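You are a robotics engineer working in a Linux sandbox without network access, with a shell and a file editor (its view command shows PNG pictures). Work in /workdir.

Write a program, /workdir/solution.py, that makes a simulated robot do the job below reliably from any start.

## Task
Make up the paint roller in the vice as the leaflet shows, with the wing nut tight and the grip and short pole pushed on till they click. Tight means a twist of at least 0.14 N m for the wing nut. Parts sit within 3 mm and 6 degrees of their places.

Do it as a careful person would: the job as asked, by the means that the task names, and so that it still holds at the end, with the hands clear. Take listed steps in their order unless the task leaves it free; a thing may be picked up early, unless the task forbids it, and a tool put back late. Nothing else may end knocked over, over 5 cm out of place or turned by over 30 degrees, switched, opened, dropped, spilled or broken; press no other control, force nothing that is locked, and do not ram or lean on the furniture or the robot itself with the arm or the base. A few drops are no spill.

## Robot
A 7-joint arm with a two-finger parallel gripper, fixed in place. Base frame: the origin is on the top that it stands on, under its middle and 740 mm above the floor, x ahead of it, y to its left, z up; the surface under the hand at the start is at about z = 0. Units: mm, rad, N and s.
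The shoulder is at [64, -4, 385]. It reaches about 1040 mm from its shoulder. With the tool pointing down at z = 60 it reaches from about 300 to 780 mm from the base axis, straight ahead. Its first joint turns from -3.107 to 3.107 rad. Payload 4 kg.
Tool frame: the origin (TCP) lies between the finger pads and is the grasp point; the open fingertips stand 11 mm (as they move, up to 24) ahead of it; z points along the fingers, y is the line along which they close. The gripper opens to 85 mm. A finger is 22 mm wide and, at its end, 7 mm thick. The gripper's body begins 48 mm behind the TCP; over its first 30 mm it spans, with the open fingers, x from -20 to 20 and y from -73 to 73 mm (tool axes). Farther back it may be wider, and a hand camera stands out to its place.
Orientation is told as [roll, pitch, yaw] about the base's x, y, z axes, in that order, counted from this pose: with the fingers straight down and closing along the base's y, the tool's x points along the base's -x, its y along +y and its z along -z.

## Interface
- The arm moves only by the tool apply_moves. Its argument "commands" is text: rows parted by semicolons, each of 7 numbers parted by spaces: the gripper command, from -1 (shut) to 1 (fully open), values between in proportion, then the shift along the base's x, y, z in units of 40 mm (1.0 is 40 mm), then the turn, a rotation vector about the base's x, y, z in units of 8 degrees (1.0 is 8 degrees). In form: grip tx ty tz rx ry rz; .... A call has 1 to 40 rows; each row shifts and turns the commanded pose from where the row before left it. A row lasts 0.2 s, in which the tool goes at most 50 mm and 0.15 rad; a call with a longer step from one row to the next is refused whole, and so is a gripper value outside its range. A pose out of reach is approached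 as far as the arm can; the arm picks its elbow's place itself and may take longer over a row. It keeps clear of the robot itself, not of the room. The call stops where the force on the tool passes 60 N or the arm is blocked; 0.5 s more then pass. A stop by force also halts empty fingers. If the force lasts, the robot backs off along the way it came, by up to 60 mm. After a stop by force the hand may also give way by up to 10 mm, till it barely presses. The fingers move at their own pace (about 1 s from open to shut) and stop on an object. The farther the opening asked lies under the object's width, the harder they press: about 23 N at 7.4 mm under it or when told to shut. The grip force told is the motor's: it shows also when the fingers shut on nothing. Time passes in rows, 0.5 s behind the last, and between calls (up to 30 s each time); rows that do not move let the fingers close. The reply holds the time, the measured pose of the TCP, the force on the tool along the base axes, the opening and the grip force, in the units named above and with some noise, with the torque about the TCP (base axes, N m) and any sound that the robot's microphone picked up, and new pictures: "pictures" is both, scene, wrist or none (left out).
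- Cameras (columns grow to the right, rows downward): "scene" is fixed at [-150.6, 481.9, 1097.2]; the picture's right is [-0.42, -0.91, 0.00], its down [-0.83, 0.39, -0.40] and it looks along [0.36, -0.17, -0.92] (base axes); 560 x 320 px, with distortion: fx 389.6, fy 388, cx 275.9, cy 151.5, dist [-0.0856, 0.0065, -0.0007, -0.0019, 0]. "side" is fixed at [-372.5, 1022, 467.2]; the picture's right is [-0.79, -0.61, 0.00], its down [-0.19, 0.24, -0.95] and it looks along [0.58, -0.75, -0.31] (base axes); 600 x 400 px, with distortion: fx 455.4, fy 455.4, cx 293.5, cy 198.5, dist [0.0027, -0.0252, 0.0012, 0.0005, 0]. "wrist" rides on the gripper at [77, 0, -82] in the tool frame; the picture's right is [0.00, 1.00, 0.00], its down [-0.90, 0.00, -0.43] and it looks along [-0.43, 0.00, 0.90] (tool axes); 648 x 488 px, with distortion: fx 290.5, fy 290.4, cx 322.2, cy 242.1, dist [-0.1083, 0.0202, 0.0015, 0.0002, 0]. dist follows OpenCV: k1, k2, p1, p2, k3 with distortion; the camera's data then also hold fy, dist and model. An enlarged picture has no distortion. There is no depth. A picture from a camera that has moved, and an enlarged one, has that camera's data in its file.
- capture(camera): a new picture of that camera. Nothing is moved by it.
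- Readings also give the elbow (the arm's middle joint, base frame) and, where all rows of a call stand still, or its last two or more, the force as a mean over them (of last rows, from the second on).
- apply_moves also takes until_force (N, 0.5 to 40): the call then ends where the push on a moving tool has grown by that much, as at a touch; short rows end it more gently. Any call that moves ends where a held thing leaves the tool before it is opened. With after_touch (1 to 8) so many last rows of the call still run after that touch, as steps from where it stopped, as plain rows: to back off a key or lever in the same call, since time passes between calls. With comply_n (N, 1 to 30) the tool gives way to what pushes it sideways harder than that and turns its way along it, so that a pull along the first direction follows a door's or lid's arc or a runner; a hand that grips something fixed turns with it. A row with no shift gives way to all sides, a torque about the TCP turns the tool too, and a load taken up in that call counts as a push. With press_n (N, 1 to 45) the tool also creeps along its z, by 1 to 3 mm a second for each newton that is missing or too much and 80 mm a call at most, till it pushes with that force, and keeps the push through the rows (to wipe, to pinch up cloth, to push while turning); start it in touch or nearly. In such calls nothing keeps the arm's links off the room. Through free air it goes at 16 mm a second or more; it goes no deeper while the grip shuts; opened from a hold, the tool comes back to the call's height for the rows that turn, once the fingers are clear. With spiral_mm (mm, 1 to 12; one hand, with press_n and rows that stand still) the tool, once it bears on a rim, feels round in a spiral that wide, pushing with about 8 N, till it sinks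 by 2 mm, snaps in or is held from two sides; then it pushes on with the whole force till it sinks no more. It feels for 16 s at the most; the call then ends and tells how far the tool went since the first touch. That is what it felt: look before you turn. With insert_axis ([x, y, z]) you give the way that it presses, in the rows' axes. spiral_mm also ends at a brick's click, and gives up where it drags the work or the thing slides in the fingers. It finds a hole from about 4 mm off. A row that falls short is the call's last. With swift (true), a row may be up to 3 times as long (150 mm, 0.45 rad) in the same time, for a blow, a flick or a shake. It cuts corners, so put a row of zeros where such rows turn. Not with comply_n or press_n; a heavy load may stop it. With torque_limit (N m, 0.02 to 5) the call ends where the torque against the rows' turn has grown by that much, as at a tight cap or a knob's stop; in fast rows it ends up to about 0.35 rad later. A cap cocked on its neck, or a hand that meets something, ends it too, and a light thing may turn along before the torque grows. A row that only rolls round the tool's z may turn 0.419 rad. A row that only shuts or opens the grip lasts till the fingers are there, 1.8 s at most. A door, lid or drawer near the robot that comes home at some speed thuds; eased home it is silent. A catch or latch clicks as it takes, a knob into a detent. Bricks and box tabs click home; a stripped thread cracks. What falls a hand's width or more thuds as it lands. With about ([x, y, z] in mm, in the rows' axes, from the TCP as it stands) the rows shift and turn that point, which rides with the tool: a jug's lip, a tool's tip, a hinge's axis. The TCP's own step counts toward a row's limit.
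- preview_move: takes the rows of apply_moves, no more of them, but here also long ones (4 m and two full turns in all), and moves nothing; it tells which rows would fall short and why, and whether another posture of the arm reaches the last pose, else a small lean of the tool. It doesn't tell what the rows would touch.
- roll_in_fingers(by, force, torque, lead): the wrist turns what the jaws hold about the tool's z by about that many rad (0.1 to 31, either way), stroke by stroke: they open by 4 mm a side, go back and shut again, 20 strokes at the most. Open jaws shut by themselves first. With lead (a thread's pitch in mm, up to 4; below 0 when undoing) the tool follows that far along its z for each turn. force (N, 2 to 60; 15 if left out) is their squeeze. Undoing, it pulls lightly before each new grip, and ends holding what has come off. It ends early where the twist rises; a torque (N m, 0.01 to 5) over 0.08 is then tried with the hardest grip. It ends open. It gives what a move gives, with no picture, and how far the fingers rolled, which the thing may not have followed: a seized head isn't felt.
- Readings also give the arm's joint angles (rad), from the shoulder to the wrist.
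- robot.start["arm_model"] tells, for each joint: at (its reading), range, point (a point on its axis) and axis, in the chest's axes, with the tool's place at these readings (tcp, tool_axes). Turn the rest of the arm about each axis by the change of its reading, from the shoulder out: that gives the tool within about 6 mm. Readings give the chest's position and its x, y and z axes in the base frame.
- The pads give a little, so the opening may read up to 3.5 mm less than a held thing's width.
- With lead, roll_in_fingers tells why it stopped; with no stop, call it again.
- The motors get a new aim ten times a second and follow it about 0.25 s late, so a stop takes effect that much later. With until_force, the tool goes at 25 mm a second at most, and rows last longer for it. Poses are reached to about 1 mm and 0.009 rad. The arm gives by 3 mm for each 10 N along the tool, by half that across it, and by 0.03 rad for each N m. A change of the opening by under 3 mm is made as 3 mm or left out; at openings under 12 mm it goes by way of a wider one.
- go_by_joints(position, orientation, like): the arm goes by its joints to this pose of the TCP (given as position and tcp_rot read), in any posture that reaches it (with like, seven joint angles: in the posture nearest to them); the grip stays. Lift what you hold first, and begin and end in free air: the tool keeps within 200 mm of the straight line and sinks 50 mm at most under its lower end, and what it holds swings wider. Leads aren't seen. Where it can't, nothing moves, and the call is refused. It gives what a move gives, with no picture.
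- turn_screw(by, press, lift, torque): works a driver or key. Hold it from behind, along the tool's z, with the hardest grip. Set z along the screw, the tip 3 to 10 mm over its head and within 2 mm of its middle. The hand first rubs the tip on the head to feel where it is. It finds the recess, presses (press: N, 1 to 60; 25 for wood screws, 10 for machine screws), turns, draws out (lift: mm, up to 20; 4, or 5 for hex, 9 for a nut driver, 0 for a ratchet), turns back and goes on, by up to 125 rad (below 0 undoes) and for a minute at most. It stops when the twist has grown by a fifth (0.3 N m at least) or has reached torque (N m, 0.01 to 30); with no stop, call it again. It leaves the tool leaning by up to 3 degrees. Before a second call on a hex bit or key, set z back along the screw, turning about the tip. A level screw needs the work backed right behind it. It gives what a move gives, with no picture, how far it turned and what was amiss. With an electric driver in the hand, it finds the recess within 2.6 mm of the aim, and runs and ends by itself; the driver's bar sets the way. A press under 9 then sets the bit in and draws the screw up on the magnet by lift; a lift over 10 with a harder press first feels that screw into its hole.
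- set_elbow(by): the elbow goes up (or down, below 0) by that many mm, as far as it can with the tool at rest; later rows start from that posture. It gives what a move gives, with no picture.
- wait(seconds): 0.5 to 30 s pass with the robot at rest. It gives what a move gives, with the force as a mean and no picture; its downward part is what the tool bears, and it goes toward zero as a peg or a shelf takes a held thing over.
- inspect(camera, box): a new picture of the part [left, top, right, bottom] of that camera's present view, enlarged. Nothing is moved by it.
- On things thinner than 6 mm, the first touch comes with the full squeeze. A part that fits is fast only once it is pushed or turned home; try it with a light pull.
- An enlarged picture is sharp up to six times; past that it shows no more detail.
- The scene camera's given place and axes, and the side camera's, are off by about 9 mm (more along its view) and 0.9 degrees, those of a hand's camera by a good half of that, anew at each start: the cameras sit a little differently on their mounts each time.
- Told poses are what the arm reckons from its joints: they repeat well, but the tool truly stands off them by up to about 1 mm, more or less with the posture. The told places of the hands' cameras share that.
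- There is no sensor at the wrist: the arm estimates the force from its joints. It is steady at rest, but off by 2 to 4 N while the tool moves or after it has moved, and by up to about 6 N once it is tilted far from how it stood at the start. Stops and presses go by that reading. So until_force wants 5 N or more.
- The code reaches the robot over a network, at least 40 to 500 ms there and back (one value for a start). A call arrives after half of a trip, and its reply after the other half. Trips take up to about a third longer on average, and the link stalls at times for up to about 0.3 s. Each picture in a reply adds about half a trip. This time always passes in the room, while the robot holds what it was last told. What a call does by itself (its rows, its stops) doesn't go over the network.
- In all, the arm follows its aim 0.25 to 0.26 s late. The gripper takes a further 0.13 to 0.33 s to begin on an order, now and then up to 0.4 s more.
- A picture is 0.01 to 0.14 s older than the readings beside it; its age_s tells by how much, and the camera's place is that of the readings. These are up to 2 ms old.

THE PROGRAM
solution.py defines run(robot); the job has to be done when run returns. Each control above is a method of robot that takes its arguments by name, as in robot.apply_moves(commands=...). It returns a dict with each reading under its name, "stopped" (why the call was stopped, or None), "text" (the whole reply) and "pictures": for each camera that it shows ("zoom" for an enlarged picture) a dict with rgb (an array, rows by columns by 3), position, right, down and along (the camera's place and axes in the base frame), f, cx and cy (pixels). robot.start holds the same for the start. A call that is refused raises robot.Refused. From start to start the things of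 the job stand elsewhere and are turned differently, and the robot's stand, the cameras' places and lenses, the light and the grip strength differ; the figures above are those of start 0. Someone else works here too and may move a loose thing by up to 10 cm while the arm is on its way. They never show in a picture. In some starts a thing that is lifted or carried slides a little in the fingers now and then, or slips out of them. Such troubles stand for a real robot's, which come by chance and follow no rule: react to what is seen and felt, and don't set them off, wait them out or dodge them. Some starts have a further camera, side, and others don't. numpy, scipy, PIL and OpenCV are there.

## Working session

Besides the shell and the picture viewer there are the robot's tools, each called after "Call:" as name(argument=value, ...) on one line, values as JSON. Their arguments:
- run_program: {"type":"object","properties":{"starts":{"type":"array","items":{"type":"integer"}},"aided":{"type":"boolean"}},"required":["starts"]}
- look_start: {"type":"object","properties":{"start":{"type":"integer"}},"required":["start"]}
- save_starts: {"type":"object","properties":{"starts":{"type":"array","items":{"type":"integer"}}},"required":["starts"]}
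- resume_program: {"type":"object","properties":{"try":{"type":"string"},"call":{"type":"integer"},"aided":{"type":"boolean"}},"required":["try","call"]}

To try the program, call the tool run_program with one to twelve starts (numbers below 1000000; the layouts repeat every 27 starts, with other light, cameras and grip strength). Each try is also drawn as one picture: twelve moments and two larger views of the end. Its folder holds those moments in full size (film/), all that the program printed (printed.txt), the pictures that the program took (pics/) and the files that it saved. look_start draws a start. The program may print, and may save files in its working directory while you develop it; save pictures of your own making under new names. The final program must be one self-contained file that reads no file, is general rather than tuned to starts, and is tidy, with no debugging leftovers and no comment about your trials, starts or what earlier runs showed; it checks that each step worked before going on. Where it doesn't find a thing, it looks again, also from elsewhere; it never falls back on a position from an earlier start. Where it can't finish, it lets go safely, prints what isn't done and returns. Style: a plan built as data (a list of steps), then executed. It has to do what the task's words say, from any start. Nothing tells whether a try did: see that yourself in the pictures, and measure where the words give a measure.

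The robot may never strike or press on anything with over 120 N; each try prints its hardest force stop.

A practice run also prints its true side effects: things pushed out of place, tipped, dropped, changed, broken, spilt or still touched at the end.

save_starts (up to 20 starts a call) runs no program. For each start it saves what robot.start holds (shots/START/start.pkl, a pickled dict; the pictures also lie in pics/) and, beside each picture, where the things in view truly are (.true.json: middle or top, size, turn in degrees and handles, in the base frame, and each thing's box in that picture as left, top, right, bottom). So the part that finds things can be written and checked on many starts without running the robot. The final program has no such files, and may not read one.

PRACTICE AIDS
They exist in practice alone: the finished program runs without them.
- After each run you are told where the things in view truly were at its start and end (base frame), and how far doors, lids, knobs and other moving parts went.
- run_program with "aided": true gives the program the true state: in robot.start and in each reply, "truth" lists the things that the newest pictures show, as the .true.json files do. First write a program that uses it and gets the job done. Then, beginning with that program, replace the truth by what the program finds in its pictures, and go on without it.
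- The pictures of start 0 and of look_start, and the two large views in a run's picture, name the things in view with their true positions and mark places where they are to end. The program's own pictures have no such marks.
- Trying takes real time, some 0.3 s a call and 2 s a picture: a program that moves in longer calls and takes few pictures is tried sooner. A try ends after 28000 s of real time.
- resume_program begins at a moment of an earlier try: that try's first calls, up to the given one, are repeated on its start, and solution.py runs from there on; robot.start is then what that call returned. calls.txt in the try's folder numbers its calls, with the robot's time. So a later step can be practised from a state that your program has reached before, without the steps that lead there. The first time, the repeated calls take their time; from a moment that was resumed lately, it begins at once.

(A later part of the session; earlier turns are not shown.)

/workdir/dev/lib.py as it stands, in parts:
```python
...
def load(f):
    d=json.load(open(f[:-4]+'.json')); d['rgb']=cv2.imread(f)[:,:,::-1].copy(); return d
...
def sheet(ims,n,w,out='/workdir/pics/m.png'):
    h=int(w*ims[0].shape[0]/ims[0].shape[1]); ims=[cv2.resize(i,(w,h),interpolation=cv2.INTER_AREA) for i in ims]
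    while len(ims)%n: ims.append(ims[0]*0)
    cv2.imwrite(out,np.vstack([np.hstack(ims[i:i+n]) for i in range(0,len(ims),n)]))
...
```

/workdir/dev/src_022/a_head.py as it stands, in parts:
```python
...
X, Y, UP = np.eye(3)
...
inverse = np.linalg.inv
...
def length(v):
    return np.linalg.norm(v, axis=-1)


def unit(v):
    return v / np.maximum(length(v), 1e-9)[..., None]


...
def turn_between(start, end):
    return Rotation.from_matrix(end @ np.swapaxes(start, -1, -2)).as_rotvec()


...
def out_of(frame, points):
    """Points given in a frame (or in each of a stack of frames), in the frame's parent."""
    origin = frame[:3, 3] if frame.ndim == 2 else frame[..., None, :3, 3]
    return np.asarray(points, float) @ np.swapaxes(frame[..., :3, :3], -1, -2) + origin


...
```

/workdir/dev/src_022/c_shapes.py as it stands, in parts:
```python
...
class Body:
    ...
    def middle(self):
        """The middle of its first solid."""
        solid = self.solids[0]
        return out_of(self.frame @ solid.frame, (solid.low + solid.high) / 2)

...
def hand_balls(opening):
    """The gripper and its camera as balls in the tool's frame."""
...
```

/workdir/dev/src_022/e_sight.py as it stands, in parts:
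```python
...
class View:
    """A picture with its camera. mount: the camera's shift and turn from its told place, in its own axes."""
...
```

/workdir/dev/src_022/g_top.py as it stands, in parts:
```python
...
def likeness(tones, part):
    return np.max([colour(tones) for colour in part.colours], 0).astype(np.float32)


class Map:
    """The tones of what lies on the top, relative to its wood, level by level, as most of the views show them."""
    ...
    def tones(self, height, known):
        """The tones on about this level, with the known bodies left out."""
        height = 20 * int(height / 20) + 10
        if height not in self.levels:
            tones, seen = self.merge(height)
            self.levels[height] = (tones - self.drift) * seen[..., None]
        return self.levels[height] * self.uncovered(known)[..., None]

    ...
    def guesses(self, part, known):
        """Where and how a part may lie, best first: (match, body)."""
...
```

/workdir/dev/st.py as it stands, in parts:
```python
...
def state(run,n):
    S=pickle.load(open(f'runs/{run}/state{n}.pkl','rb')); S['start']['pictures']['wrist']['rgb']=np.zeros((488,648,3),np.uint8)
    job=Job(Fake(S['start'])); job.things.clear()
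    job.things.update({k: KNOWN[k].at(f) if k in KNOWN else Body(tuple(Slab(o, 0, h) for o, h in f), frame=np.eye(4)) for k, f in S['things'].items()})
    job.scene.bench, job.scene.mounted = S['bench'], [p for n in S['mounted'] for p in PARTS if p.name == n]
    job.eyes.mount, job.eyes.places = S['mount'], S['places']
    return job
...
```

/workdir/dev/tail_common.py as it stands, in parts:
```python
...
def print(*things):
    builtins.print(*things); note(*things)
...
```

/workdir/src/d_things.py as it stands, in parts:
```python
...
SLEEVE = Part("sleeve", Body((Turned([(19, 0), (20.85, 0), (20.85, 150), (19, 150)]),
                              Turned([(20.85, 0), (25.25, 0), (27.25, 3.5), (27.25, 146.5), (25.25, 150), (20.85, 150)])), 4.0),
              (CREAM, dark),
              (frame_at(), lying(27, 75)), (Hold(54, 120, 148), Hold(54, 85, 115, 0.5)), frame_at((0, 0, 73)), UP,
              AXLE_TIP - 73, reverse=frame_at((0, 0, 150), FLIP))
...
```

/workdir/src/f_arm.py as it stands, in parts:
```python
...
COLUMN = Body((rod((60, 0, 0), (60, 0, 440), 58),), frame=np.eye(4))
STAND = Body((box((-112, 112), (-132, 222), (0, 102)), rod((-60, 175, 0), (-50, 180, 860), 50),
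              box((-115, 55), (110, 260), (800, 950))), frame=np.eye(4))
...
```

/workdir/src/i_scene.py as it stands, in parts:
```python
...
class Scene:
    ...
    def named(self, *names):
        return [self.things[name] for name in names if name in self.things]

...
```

View /workdir/pics/m.png

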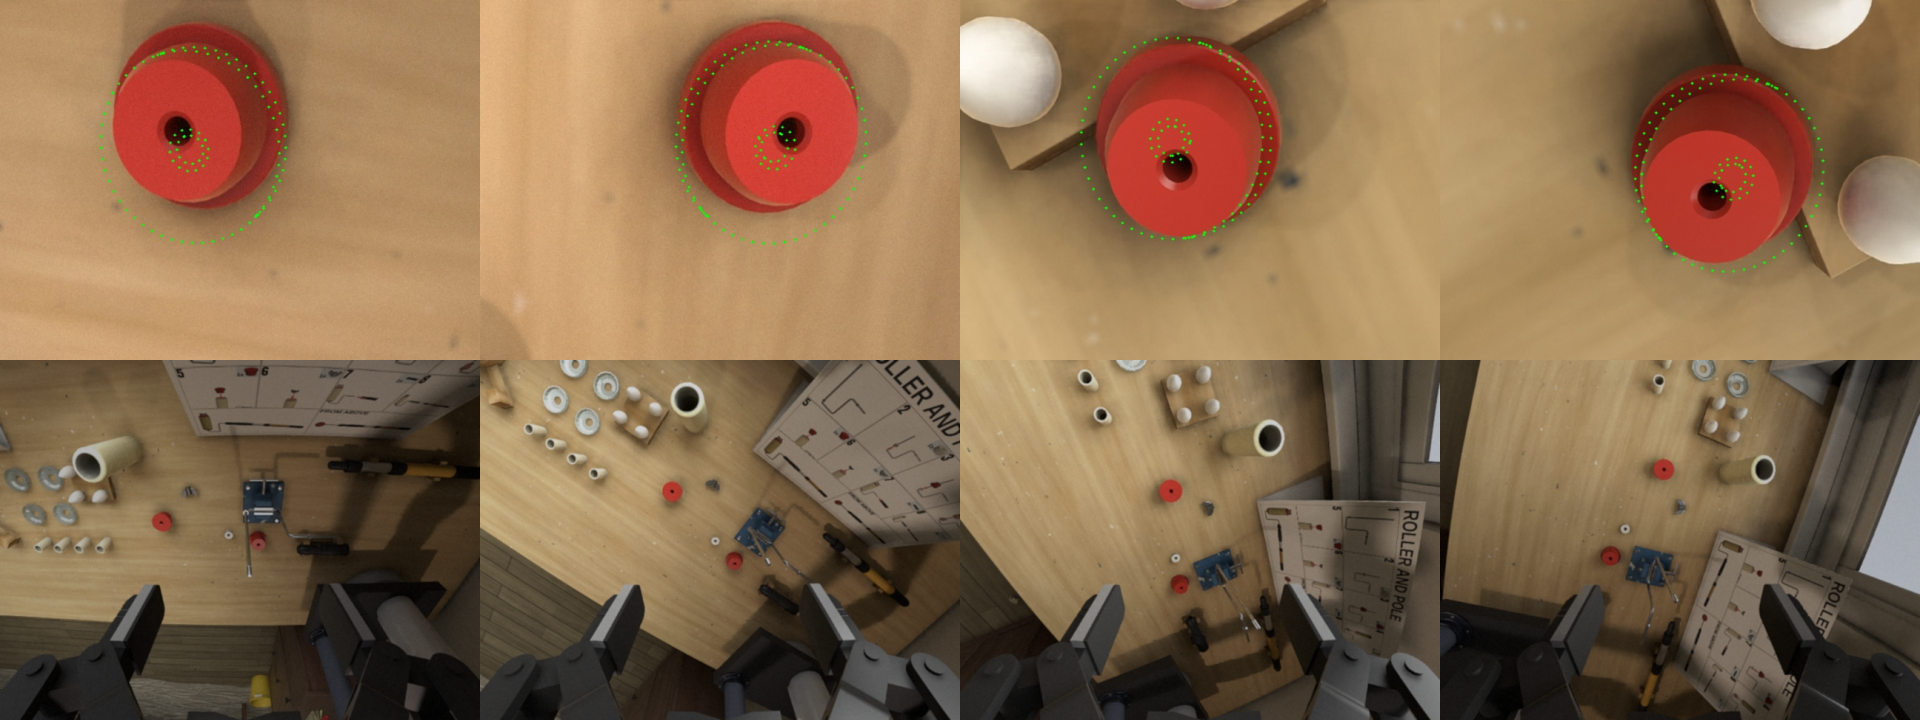

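```bash
cd /workdir && cat > dev/sv.py <<'EOF'
exec(open('dev/st.py').read())
import os
def note(*a): pass
def survey(run,first=None,count=10,n=2):
    """job at state n, and the look-over views"""
    job=state(run,n); cam=job.eyes.camera
    first=pickle.load(open(f'runs/{run}/state1.pkl','rb'))['calls'] if first is None else first
    fs=[f for f in sorted(glob.glob(f'runs/{run}/pics/*_wrist.png')) if int(os.path.basename(f)[:3])>first][:count]
    V=[]
    for f in fs:
        v=View(load(f),job.eyes.mount); b=hand_balls(85); b=b[b[:,2]>-80]
        v.hand=np.c_[out_of(v.told@inverse(cam),b[:,:3]),b[:,3]+1]; V.append(v)
    return job,V
def topmap(job,V): return Map(V,job.scene.bench,[STAND,COLUMN,*job.scene.named('vice','room','leaflet')])
def tone_im(t):
    l,a,b=t[...,0],t[...,1],t[...,2]; g=l-(a-b)/3; 
    return np.clip(np.exp(np.stack([g-b,g,g+a],-1))*150,0,255).astype(np.uint8)
EOF
cat > dev/t34.py <<'EOF'
exec(open('dev/sv.py').read())
ims=[]
for run,xy in (('024_start13',(432,640)),('024_start7',(406,405)),('022_start3',(376,538)),('024_start8',(408,401))):
    job,V=survey(run); top=topmap(job,V); K=job.scene.named('vice','wire','leaflet')
    t=top.tones(147,K); c=((np.array(xy)-top.plan.corner[:2])/2).astype(int); w=t[c[1]-50:c[1]+50,c[0]-50:c[0]+50]
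    ims+=[cv2.resize(tone_im(w),(400,400),interpolation=0),cv2.resize(cv2.cvtColor((likeness(w,SLEEVE)*255).astype(np.uint8),8),(400,400),interpolation=0)]
    G=top.guesses(SLEEVE,K); print(run,[(round(m,2),b.middle.round().tolist()) for m,b in G[:6]],[(round(m,2),b.middle.round().tolist()) for m,b in G if length(b.middle[:2]-xy)<20][:2], w[50,50],w[50,61],w[61,50])
sheet(ims,4,400)
EOF
python3 dev/t34.py
```

```text
024_start13 [(0.55, [532.0, 816.0, 75.0]), (0.49, [-102.0, 516.0, 75.0]), (0.42, [548.0, 26.0, 75.0]), (0.41, [-90.0, 424.0, 75.0]), (0.39, [-102.0, 674.0, 27.0]), (0.39, [-102.0, 674.0, 27.0])] [] [-0.88 -0.1  -0.18] [ 0.53 -0.15 -0.32] [ 0.37 -0.14 -0.29]
024_start7 [(0.68, [406.0, 403.0, 75.0]), (0.56, [528.0, 813.0, 75.0]), (0.46, [-102.0, 307.0, 27.0]), (0.46, [-102.0, 307.0, 27.0]), (0.45, [-110.0, 309.0, 27.0]), (0.45, [-110.0, 309.0, 27.0])] [(0.68, [406.0, 403.0, 75.0]), (0.18, [394.0, 409.0, 27.0])] [-1.79 -0.1  -0.21] [ 0.51 -0.1  -0.11] [ 0.49 -0.1  -0.09]
022_start3 [(0.69, [377.0, 536.0, 75.0]), (0.52, [537.0, 916.0, 75.0]), (0.5, [-57.0, 270.0, 75.0]), (0.48, [-69.0, 586.0, 75.0]), (0.45, [-65.0, 428.0, 75.0]), (0.45, [-13.0, 260.0, 75.0])] [(0.69, [377.0, 536.0, 75.0]), (0.14, [373.0, 526.0, 27.0])] [-1.44 -0.09 -0.22] [ 0.28 -0.11 -0.14] [ 0.27 -0.1  -0.15]
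024_start8 [(0.59, [409.0, 404.0, 75.0]), (0.56, [537.0, 908.0, 75.0]), (0.53, [-101.0, 310.0, 27.0]), (0.53, [-101.0, 310.0, 27.0]), (0.5, [-109.0, 314.0, 27.0]), (0.5, [-109.0, 314.0, 27.0])] [(0.59, [409.0, 404.0, 75.0]), (0.23, [393.0, 394.0, 27.0])] [-1.52 -0.1  -0.22] [ 0.06 -0.07 -0.13] [ 0.39 -0.09 -0.09]
```

View /workdir/pics/m.png

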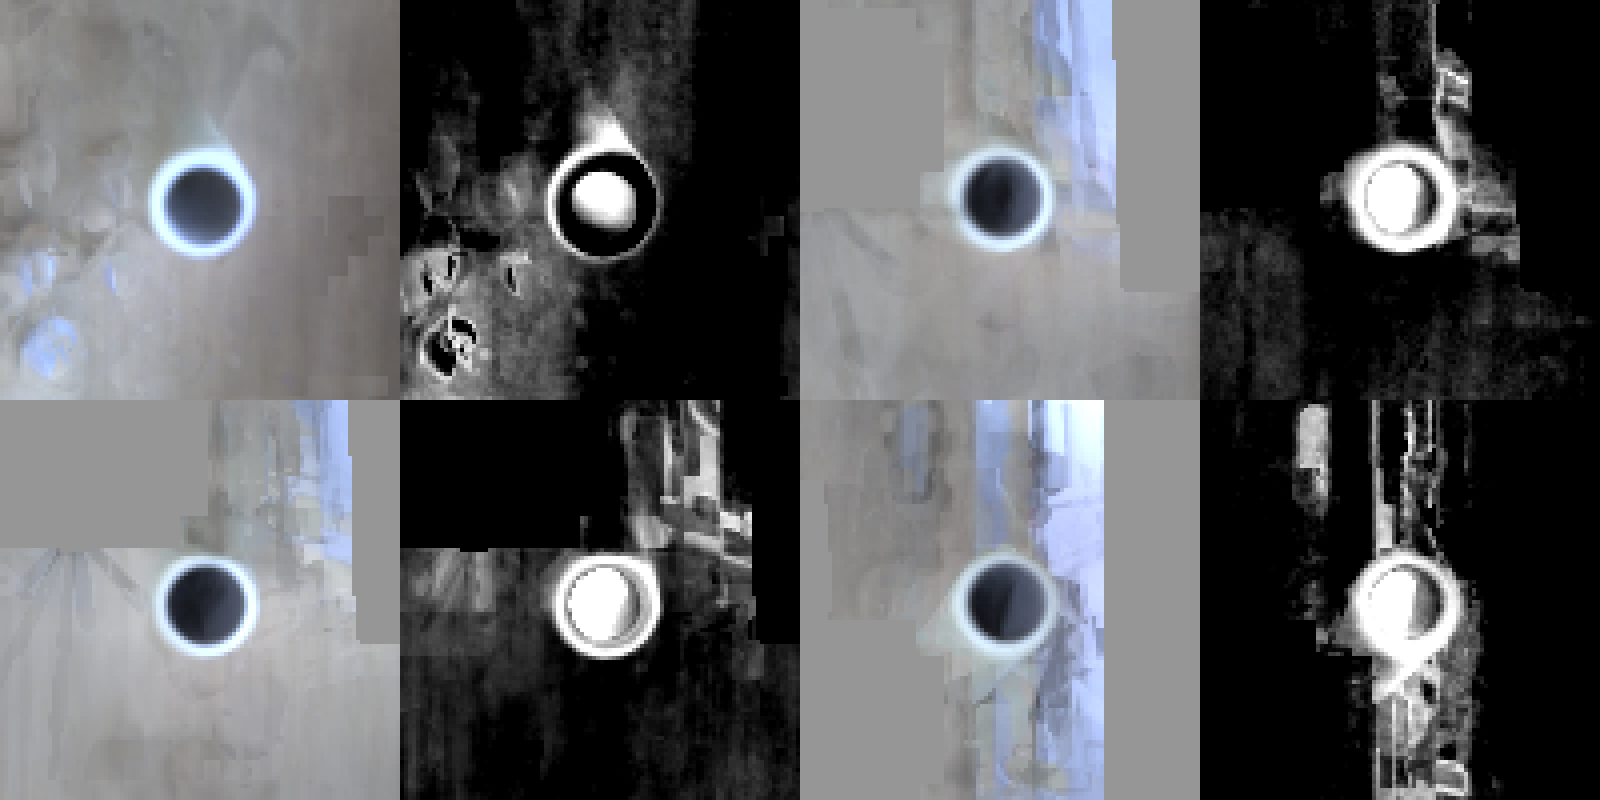

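```bash
cd /workdir && cat > dev/t35.py <<'EOF'
exec(open('dev/sv.py').read())
W={'spacer':'spacer','lower hub':'hub','upper hub':'hub','sleeve':'sleeve','wing nut':'nut','grip':'grip','pole':'pole'}
MID={'spacer':5,'lower hub':14,'upper hub':14,'sleeve':75,'wing nut':11,'grip':62.5,'pole':180}
rows={}
for d in sorted(glob.glob('runs/02[24]_start*')):
    seen=set(); ax=None
    S=[pickle.load(open(f,'rb')) for f in sorted(glob.glob(d+'/show*.pkl'))]
    tr=[np.array(t['centre'][:2]) for s in S if s['name'][0]=='seat' for t in s['truth'] if t['centre'][2]>50 and abs(t['centre'][2]-148)>0 and any(w in t['name'] for w in('spacer','hub','nut')) and length(np.array(t['centre'][:2])-s['things']['wire'][:2,3])<4]
    ax=np.mean(tr,0) if tr else None
    for s in S:
        if s['name'][0]!='in hand' or s['name'][1] in seen: continue
        n=s['name'][1]; seen.add(n); F=s['frame']; c=out_of(F,MID[n]*UP)
        T=[t for t in s['truth'] if W[n] in t['name'] and length(np.array(t['centre'])-c)<15]
        if not T: continue
        tool=s['tool']; e=np.array(T[0]['centre'])-c; prior=np.array(T[0]['centre'])-out_of(tool@s['load'],MID[n]*UP)
        cam=s['views'][0]['frame']; fw=unit((c-cam[:3,3])*(1,1,0)); B=np.stack([fw,np.cross(UP,fw),UP],1)
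        ae=np.r_[ax-out_of(s['things']['wire'],250*UP)[:2],0]
        rows.setdefault(n,[]).append(np.r_[e@B,prior@B,(ae@B)[:2],np.degrees(np.arcsin(-unit(c-cam[:3,3])[2])),np.degrees(turn_between((tool@s['load'])[:3,:3],F[:3,:3])@B)])
for n,r in rows.items():
    r=np.array(r); print(n,len(r),'truth-fit (fwd,left,up)',r[:,:3].mean(0),r[:,:3].std(0),'| truth-prior',r[:,3:6].mean(0),r[:,3:6].std(0),'| axle',r[:,6:8].mean(0),r[:,6:8].std(0),'| rel fwd',(r[:,0]-r[:,6]).mean().round(2),(r[:,0]-r[:,6]).std().round(2),'elev',r[:,8].mean().round(),'pitch',r[:,10].mean().round(2),r[:,10].std().round(2))
print(np.array(rows['spacer']).round(1)[:,:9])
print(np.array(rows['pole']).round(1)[:,[0,1,2,3,4,5,10]])
EOF
python3 dev/t35.py; grep -h "thread" runs/024_start{3,7,9,10,11,13,30}/log.txt | awk '{ if ($NF<3.5 && $0 !~ /\[0. 0. 0.\]/) print }'; sed -n '/==== step 3/,/==== step 4/p' runs/024_start9/log.txt | grep -v -E "stopped in row|   press" | cut -c1-170 | tail -22
```

```text
spacer 13 truth-fit (fwd,left,up) [ 1.32 -0.16 -0.56] [0.94 0.6  0.47] | truth-prior [ 0.66 -0.01 -0.04] [0.75 0.47 0.67] | axle [-0.27  0.04] [0.61 0.39] | rel fwd 1.59 0.62 elev 17.0 pitch -0.04 0.65
lower hub 12 truth-fit (fwd,left,up) [ 0.04 -0.26 -0.42] [0.71 0.52 0.33] | truth-prior [0.06 0.02 0.04] [0.58 0.28 0.4 ] | axle [-0.3  0. ] [0.61 0.42] | rel fwd 0.33 0.39 elev 16.0 pitch -0.01 0.13
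sleeve 11 truth-fit (fwd,left,up) [ 0.34 -0.03  0.51] [0.45 0.52 0.65] | truth-prior [ 1.03 -0.28 -0.05] [1.67 0.47 0.77] | axle [0.18 0.07] [0.58 0.54] | rel fwd 0.16 0.55 elev 63.0 pitch -0.19 1.29
upper hub 13 truth-fit (fwd,left,up) [-0.3  -0.31  0.33] [0.5  0.46 0.58] | truth-prior [ 0.11 -0.18  0.17] [0.79 0.36 0.54] | axle [-0.17 -0.09] [0.53 0.8 ] | rel fwd -0.14 0.4 elev 59.0 pitch 0.59 0.47
wing nut 12 truth-fit (fwd,left,up) [-0.03 -0.22 -0.34] [1.31 0.5  0.72] | truth-prior [ 0.09 -0.04 -0.81] [0.63 0.59 0.69] | axle [0.26 0.13] [0.67 0.66] | rel fwd -0.3 1.17 elev -13.0 pitch 0.46 1.85
grip 12 truth-fit (fwd,left,up) [ 0.46  0.04 -1.16] [0.52 0.63 0.53] | truth-prior [ 0.07 -0.07 -0.51] [0.58 0.44 0.46] | axle [-0.07  0.09] [0.58 0.79] | rel fwd 0.54 0.56 elev 52.0 pitch 0.15 0.4
pole 12 truth-fit (fwd,left,up) [-0.95 -0.29  0.35] [0.56 0.65 1.37] | truth-prior [-1.07 -0.02  0.33] [0.54 0.43 0.34] | axle [-0.03 -0.13] [0.59 0.78] | rel fwd -0.92 0.59 elev 46.0 pitch -0.49 0.62
[[ 1.  -0.6 -0.1 -0.2 -1.1  0.7 -0.3 -0.1 18.4]
 [ 1.6 -0.7 -0.8  1.  -0.2 -0.2  0.1 -0.4 16.1]
 [ 0.4 -0.2 -0.4  0.9  0.4  0.5 -0.9  0.2 15.8]
 [ 1.9  0.1 -0.9  1.  -0.1 -0.8  0.6 -0.2 15.8]
 [ 2.2 -1.  -1.3  0.6 -0.1 -0.5 -0.2 -0.6 14. ]
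 [ 1.7  0.2 -0.7  1.7  0.2  0.4 -0.6  0.  14.7]
 [-0.2 -0.3  0.2 -0.3  0.5 -0.6 -1.1  0.2 16.3]
 [-0.2  1.2 -0.7  0.4  0.8 -0.3 -1.2  0.9 16.8]
 [ 0.9  0.7  0.2 -0.3  0.5  0.9 -0.3  0.  17.7]
 [ 2.6 -0.6 -0.3  1.7 -0.3  0.7  1.1 -0.3 17.2]
 [ 1.   0.4 -0.7 -0.3 -0.2  0.   0.   0.4 15.3]
 [ 1.4 -0.6 -1.3  0.9 -0.2 -1.4 -0.6 -0.3 18.7]
 [ 3.  -0.6 -0.5  1.6 -0.2  0.2 -0.   0.6 18.4]]
[[-0.8 -0.9 -1.4 -0.7  0.2 -0.1 -1.1]
 [-0.6  0.7  1.4 -1.2  0.6  0.6 -0.4]
 [-0.9  1.1  0.3 -1.1  0.7 -0.  -0.6]
 [-1.5  0.   1.7 -1.6 -0.6  0.5 -0.3]
 [-1.8 -0.7  0.6 -1.5 -0.3  0.3  0.3]
 [-0.6 -0.7  0.3 -0.6 -0.1  0.7 -0.1]
 [-1.7 -0.2  1.3 -1.8 -0.2  0.9  0. ]
 [ 0.2  0.3  1.   0.3  0.2 -0.  -0.3]
 [-1.4 -0.3  1.1 -1.5  0.4  0.4 -0.5]
 [-1.1 -1.3 -0.4 -1.2 -0.7 -0.   0. ]
 [-0.8 -0.7 -3.2 -0.8 -0.2  0.1 -2.1]
 [-0.4 -0.6  1.6 -1.1 -0.3  0.8 -0.9]]
[740s c203] thread [-0.75 -1.3   0.  ] 1.15
[762s c264] thread [-0.75 -1.3   0.  ] 2.02
[1113s c527] thread [0.93 2.85 0.  ] 2.95
[791s c258] thread [ 0.75 -1.3   0.  ] 1.85
[724s c197] thread [-0.75 -1.3   0.  ] -0.33
[719s c205] thread [-0.75 -1.3   0.  ] 1.39
[718s c220] in hand spacer [ 0.03  0.   -0.05] [-0.    0.09  0.  ] [ 0.43 -0.25 -0.01] 0.71 0.63
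          show 18 [310.59 200.02 260.32] [([309.0, 198.0, 259.0], 63.0, 0)]
[722s c226] thread [1.5 0.  0. ] 195.52
[724s c229] in hand spacer [ 0.   -0.    0.03] [ 0.    0.05 -0.  ] [ 0.76 -0.45 -0.  ] 0.83 0.65
          show 19 [309.15 201.09 260.42] [([307.0, 199.0, 260.0], 63.0, 0)]
[728s c235] thread [0.75 1.3  0.  ] 196.61
[730s c238] in hand spacer [ 0.    0.02 -0.  ] [ 0.01  0.   -0.01] [ 0.7  -0.41 -0.  ] 0.81 0.64
          show 20 [309.78 198.96 261.33] [([308.0, 197.0, 261.0], 63.0, 0)]
[734s c242] thread [-0.75  1.3   0.  ] 196.51
[736s c245] in hand spacer [ 0.   -0.01  0.02] [-0.01  0.06  0.01] [ 0.51 -0.3  -0.  ] 0.76 0.65
          show 21 [310.55 198.17 260.53] [([309.0, 196.0, 260.0], 63.0, 0)]
[741s c252] thread [-1.5  0.   0. ] 196.28
[743s c255] in hand spacer [ 0.03 -0.01 -0.04] [-0.02  0.09  0.01] [ 0.83 -0.49 -0.  ] 0.7 0.63
          show 22 [312.28 199.01 261.03] [([310.0, 197.0, 260.0], 63.0, 0)]
[762s c264] thread [-0.75 -1.3   0.  ] 2.02
[811s c277] seat spacer [ 1.32 -0.14 23.02] [ 0. -0.  1.] 0.4
          show 23 [311.12 200.26  81.76] [([310.0, 200.0, 60.0], 63.0, 0)]
[811s c277] 
[811s c277] Trouble, trying to put the spacer on the axle: the spacer does not sit in its place.
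[838s c287] seat spacer [-1.51  0.36  2.46] [-0.  0.  1.] 0.72
          show 24 [308.29 200.79  61.19] [([310.0, 200.0, 60.0], 63.0, 0)]
[838s c287] ==== step 4 put the lower hub on the axle t 656.9
```

```bash
cd /workdir && python3 - <<'EOF'
import cv2,numpy as np,pickle,glob
def first(run,n,kind='in hand'):
    for f in sorted(glob.glob(f'runs/{run}/show*.pkl')):
        s=pickle.load(open(f,'rb'))
        if s['name'][:2]==[kind,n]: return cv2.imread(f[:-3]+'jpg')
ims=[first('024_start8','pole'),first('024_start9','spacer'),first('024_start9','wing nut'),first('024_start9','spacer','seat'),first('024_start8','pole','seat'),first('024_start11','wing nut')]
cv2.imwrite('pics/m.png',np.vstack([np.hstack(ims[:3]),np.hstack(ims[3:])]))
EOF
sed -n '/==== step 7/,/==== step 8/p' runs/024_start9/log.txt | grep -v -E "stopped in row|   press" | cut -c1-150 | head -24
```

```text
[1008s c406] ==== step 7 put the wing nut on the axle t 923.2
[1009s c406] take wing nut [[-0.98  0.   -0.17] [13.    0.   22.79]] [ 0.    0.   49.09] 2.38
[1018s c413] confirm wing nut [275.53 501.58   6.93] [ 0.26 -0.27 -0.07] 0 0.55
          show 35 [275.53 501.58   6.93] [([278.0, 501.0, 7.0], 83.0, 90)]
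[1023s c422] shut 36.0 [ 0.65  0.03 -0.07] [-0.38  0.86  1.27]
[1026s c424] bring 2.63 [309.7  200.27 236.73]
[1036s c428] in hand wing nut [-1.4   0.46  2.2 ] [-0.73 -2.86 -0.42] [0.95 0.54 0.01] 0.51 0.6
          show 36 [311.98 198.52 277.15] [([310.0, 201.0, 279.0], 30.0, 1)]
[1036s c428] bring 2.11 [309.7  200.27 236.73]
[1039s c431] in hand wing nut [-0.03  0.07  0.07] [ 0.46 -0.05  0.1 ] [0.76 0.42 0.01] 0.5 0.6
          show 37 [310.21 200.44 276.5 ] [([308.0, 202.0, 279.0], 30.0, 3)]
[1042s c437] thread [0. 0. 0.] 14.61
[1045s c440] in hand wing nut [ 0.14 -0.06 -0.16] [-0.5  -0.08 -0.22] [1.04 0.58 0.02] 0.56 0.6
          show 38 [310.62 200.85 264.2 ] [([308.0, 203.0, 267.0], 30.0, 3)]
[1048s c446] thread [0. 0. 0.] 14.51
[1051s c449] in hand wing nut [-0.4   0.05  0.71] [0.26 0.05 0.02] [0.98 0.53 0.01] 0.57 0.6
          show 39 [311.41 200.72 264.37] [([309.0, 203.0, 266.0], 29.0, 4)]
[1057s c455] thread [1.5 0.  0. ] 14.72
[1059s c458] in hand wing nut [ 0.36 -0.01 -0.58] [0.05 0.12 0.13] [0.83 0.46 0.01] 0.56 0.61
          show 40 [308.58 201.08 264.04] [([307.0, 203.0, 266.0], 30.0, 3)]
[1066s c464] thread [0.75 1.3  0.  ] 14.32
[1069s c467] in hand wing nut [-0.29  0.03  0.52] [ 0.02 -0.09 -0.17] [0.93 0.51 0.01] 0.54 0.61
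          show 41 [311.03 199.05 264.58] [([309.0, 201.0, 266.0], 30.0, 3)]
[1073s c473] thread [-0.75  1.3   0.  ] 14.55
```

View /workdir/pics/m.png

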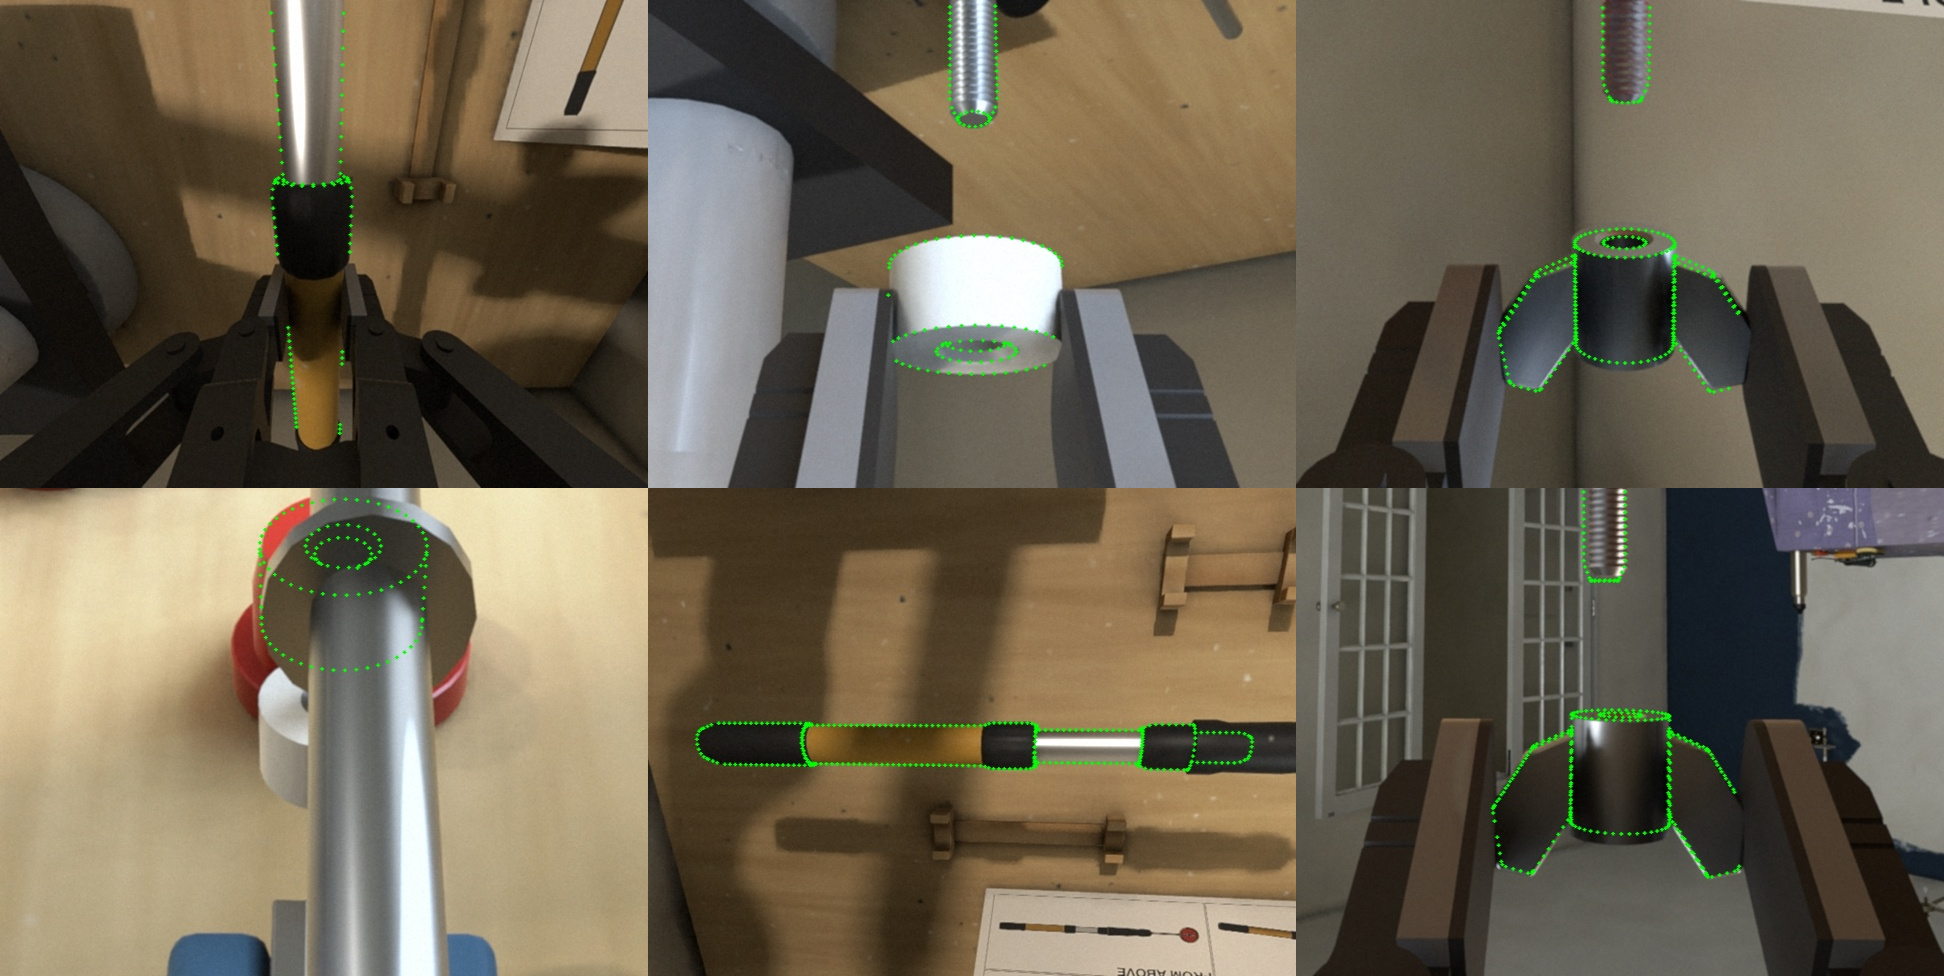

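```bash
cd /workdir && ls -la . src dev | head -120 && wc -l src/*
```

```text
.:
total 132
drwxr-xr-x  8 agent agent  4096 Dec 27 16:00 .
drwxr-xr-x 22 root  root   4096 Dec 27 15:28 ..
-rw-r--r--  1 agent agent  1010 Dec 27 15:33 chk.py
drwxr-xr-x  3 agent agent  4096 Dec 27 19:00 dev
drwxr-xr-x  2 agent agent  4096 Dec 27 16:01 pics
drwxr-xr-x 58 agent agent  4096 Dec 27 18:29 runs
drwxr-xr-x 16 agent agent  4096 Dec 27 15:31 shots
-rw-r--r--  1 agent agent  1033 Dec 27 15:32 show.py
-rw-r--r--  1 agent agent 93488 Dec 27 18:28 solution.py
drwxr-xr-x  2 agent agent  4096 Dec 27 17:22 src
drwxr-xr-x  3 agent agent  4096 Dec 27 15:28 start0

dev:
total 268
drwxr-xr-x 3 agent agent 4096 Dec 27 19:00 .
drwxr-xr-x 8 agent agent 4096 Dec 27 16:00 ..
-rw-r--r-- 1 agent agent 4317 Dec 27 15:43 base0.py
-rw-r--r-- 1 agent agent  682 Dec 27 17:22 build.py
-rw-r--r-- 1 agent agent 3026 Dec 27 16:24 cal.pkl
-rw-r--r-- 1 agent agent 2095 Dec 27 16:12 collect1.py
-rw-r--r-- 1 agent agent 1215 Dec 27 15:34 e1.py
-rw-r--r-- 1 agent agent  329 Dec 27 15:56 e10.py
-rw-r--r-- 1 agent agent 1661 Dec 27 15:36 e2.py
-rw-r--r-- 1 agent agent 1079 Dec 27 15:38 e3.py
-rw-r--r-- 1 agent agent  676 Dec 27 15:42 e4.py
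-rw-r--r-- 1 agent agent 1827 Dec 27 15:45 e5.py
-rw-r--r-- 1 agent agent  690 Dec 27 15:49 e6.py
-rw-r--r-- 1 agent agent  502 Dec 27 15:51 e7.py
-rw-r--r-- 1 agent agent  849 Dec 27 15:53 e8.py
-rw-r--r-- 1 agent agent  921 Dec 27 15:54 e9.py
-rw-r--r-- 1 agent agent  176 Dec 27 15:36 fix0.npy
-rw-r--r-- 1 agent agent 1122 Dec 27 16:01 lay.py
-rw-r--r-- 1 agent agent 1332 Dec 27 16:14 lib.py
-rwxr-xr-x 1 agent agent   44 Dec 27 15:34 mk.sh
-rw-r--r-- 1 agent agent  571 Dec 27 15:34 mont.py
-rw-r--r-- 1 agent agent  307 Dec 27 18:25 o1.txt
-rw-r--r-- 1 agent agent  273 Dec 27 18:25 o2.txt
-rw-r--r-- 1 agent agent 1355 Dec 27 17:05 opt.py
-rwxr-xr-x 1 agent agent  140 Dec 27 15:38 pr.sh
-rw-r--r-- 1 agent agent  922 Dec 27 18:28 rep.py
-rw-r--r-- 1 agent agent  622 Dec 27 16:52 shw.py
drwxr-xr-x 2 agent agent 4096 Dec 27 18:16 src_022
-rw-r--r-- 1 agent agent 1353 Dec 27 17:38 st.py
-rw-r--r-- 1 agent agent  856 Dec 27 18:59 sv.py
-rw-r--r-- 1 agent agent  786 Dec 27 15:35 t1.py
-rw-r--r-- 1 agent agent  852 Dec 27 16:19 t10.py
-rw-r--r-- 1 agent agent 1214 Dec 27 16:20 t11.py
-rw-r--r-- 1 agent agent  702 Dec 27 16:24 t12.py
-rw-r--r-- 1 agent agent  126 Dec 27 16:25 t13.py
-rw-r--r-- 1 agent agent  591 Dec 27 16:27 t14.py
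-rw-r--r-- 1 agent agent  559 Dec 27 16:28 t15.py
-rw-r--r-- 1 agent agent 1085 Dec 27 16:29 t16.py
-rw-r--r-- 1 agent agent 1345 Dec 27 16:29 t17.py
-rw-r--r-- 1 agent agent 1899 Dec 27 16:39 t18.py
-rw-r--r-- 1 agent agent  744 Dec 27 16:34 t19.py
-rw-r--r-- 1 agent agent  518 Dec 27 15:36 t2.py
-rw-r--r-- 1 agent agent  327 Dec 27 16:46 t20.py
-rw-r--r-- 1 agent agent 1520 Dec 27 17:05 t21.py
-rw-r--r-- 1 agent agent  437 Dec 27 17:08 t22.py
-rw-r--r-- 1 agent agent 2121 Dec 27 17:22 t23.py
-rw-r--r-- 1 agent agent  566 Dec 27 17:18 t24.py
-rw-r--r-- 1 agent agent  231 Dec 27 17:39 t25.py
-rw-r--r-- 1 agent agent 2064 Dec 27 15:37 t3.py
-rw-r--r-- 1 agent agent  398 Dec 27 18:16 t30.py
-rw-r--r-- 1 agent agent  389 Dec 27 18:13 t31.py
-rw-r--r-- 1 agent agent 2142 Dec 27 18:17 t32.py
-rw-r--r-- 1 agent agent  569 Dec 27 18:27 t33.py
-rw-r--r-- 1 agent agent  743 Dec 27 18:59 t34.py
-rw-r--r-- 1 agent agent 1918 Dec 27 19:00 t35.py
-rw-r--r-- 1 agent agent 1764 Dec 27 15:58 t4.py
-rw-r--r-- 1 agent agent 1100 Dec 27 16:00 t5.py
-rw-r--r-- 1 agent agent  371 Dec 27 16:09 t6.py
-rw-r--r-- 1 agent agent  921 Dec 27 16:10 t7.py
-rw-r--r-- 1 agent agent  643 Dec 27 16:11 t8.py
-rw-r--r-- 1 agent agent  851 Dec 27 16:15 t9.py
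-rw-r--r-- 1 agent agent 4299 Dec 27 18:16 tail_common.py
-rw-r--r-- 1 agent agent  318 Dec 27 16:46 tail_find.py
-rw-r--r-- 1 agent agent 5335 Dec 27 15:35 vis0.py

src:
total 120
drwxr-xr-x 2 agent agent  4096 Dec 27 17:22 .
drwxr-xr-x 8 agent agent  4096 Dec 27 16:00 ..
-rw-r--r-- 1 agent agent  3313 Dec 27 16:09 a_head.py
-rw-r--r-- 1 agent agent  3574 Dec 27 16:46 b_kin.py
-rw-r--r-- 1 agent agent  7463 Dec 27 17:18 c_shapes.py
-rw-r--r-- 1 agent agent  6092 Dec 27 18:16 d_things.py
-rw-r--r-- 1 agent agent  6229 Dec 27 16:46 e_sight.py
-rw-r--r-- 1 agent agent 11827 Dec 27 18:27 f_arm.py
-rw-r--r-- 1 agent agent  9636 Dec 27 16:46 g_top.py
-rw-r--r-- 1 agent agent  4725 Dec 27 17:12 h_eyes.py
-rw-r--r-- 1 agent agent 12652 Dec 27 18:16 i_scene.py
-rw-r--r-- 1 agent agent  8226 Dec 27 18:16 j_grasp.py
-rw-r--r-- 1 agent agent 13669 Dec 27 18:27 k_work.py
-rw-r--r-- 1 agent agent  1783 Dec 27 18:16 z_plan.py
  109 src/a_head.py
   64 src/b_kin.py
  151 src/c_shapes.py
  102 src/d_things.py
  112 src/e_sight.py
  249 src/f_arm.py
  168 src/g_top.py
   90 src/h_eyes.py
  228 src/i_scene.py
  142 src/j_grasp.py
  282 src/k_work.py
   46 src/z_plan.py
 1743 total
```

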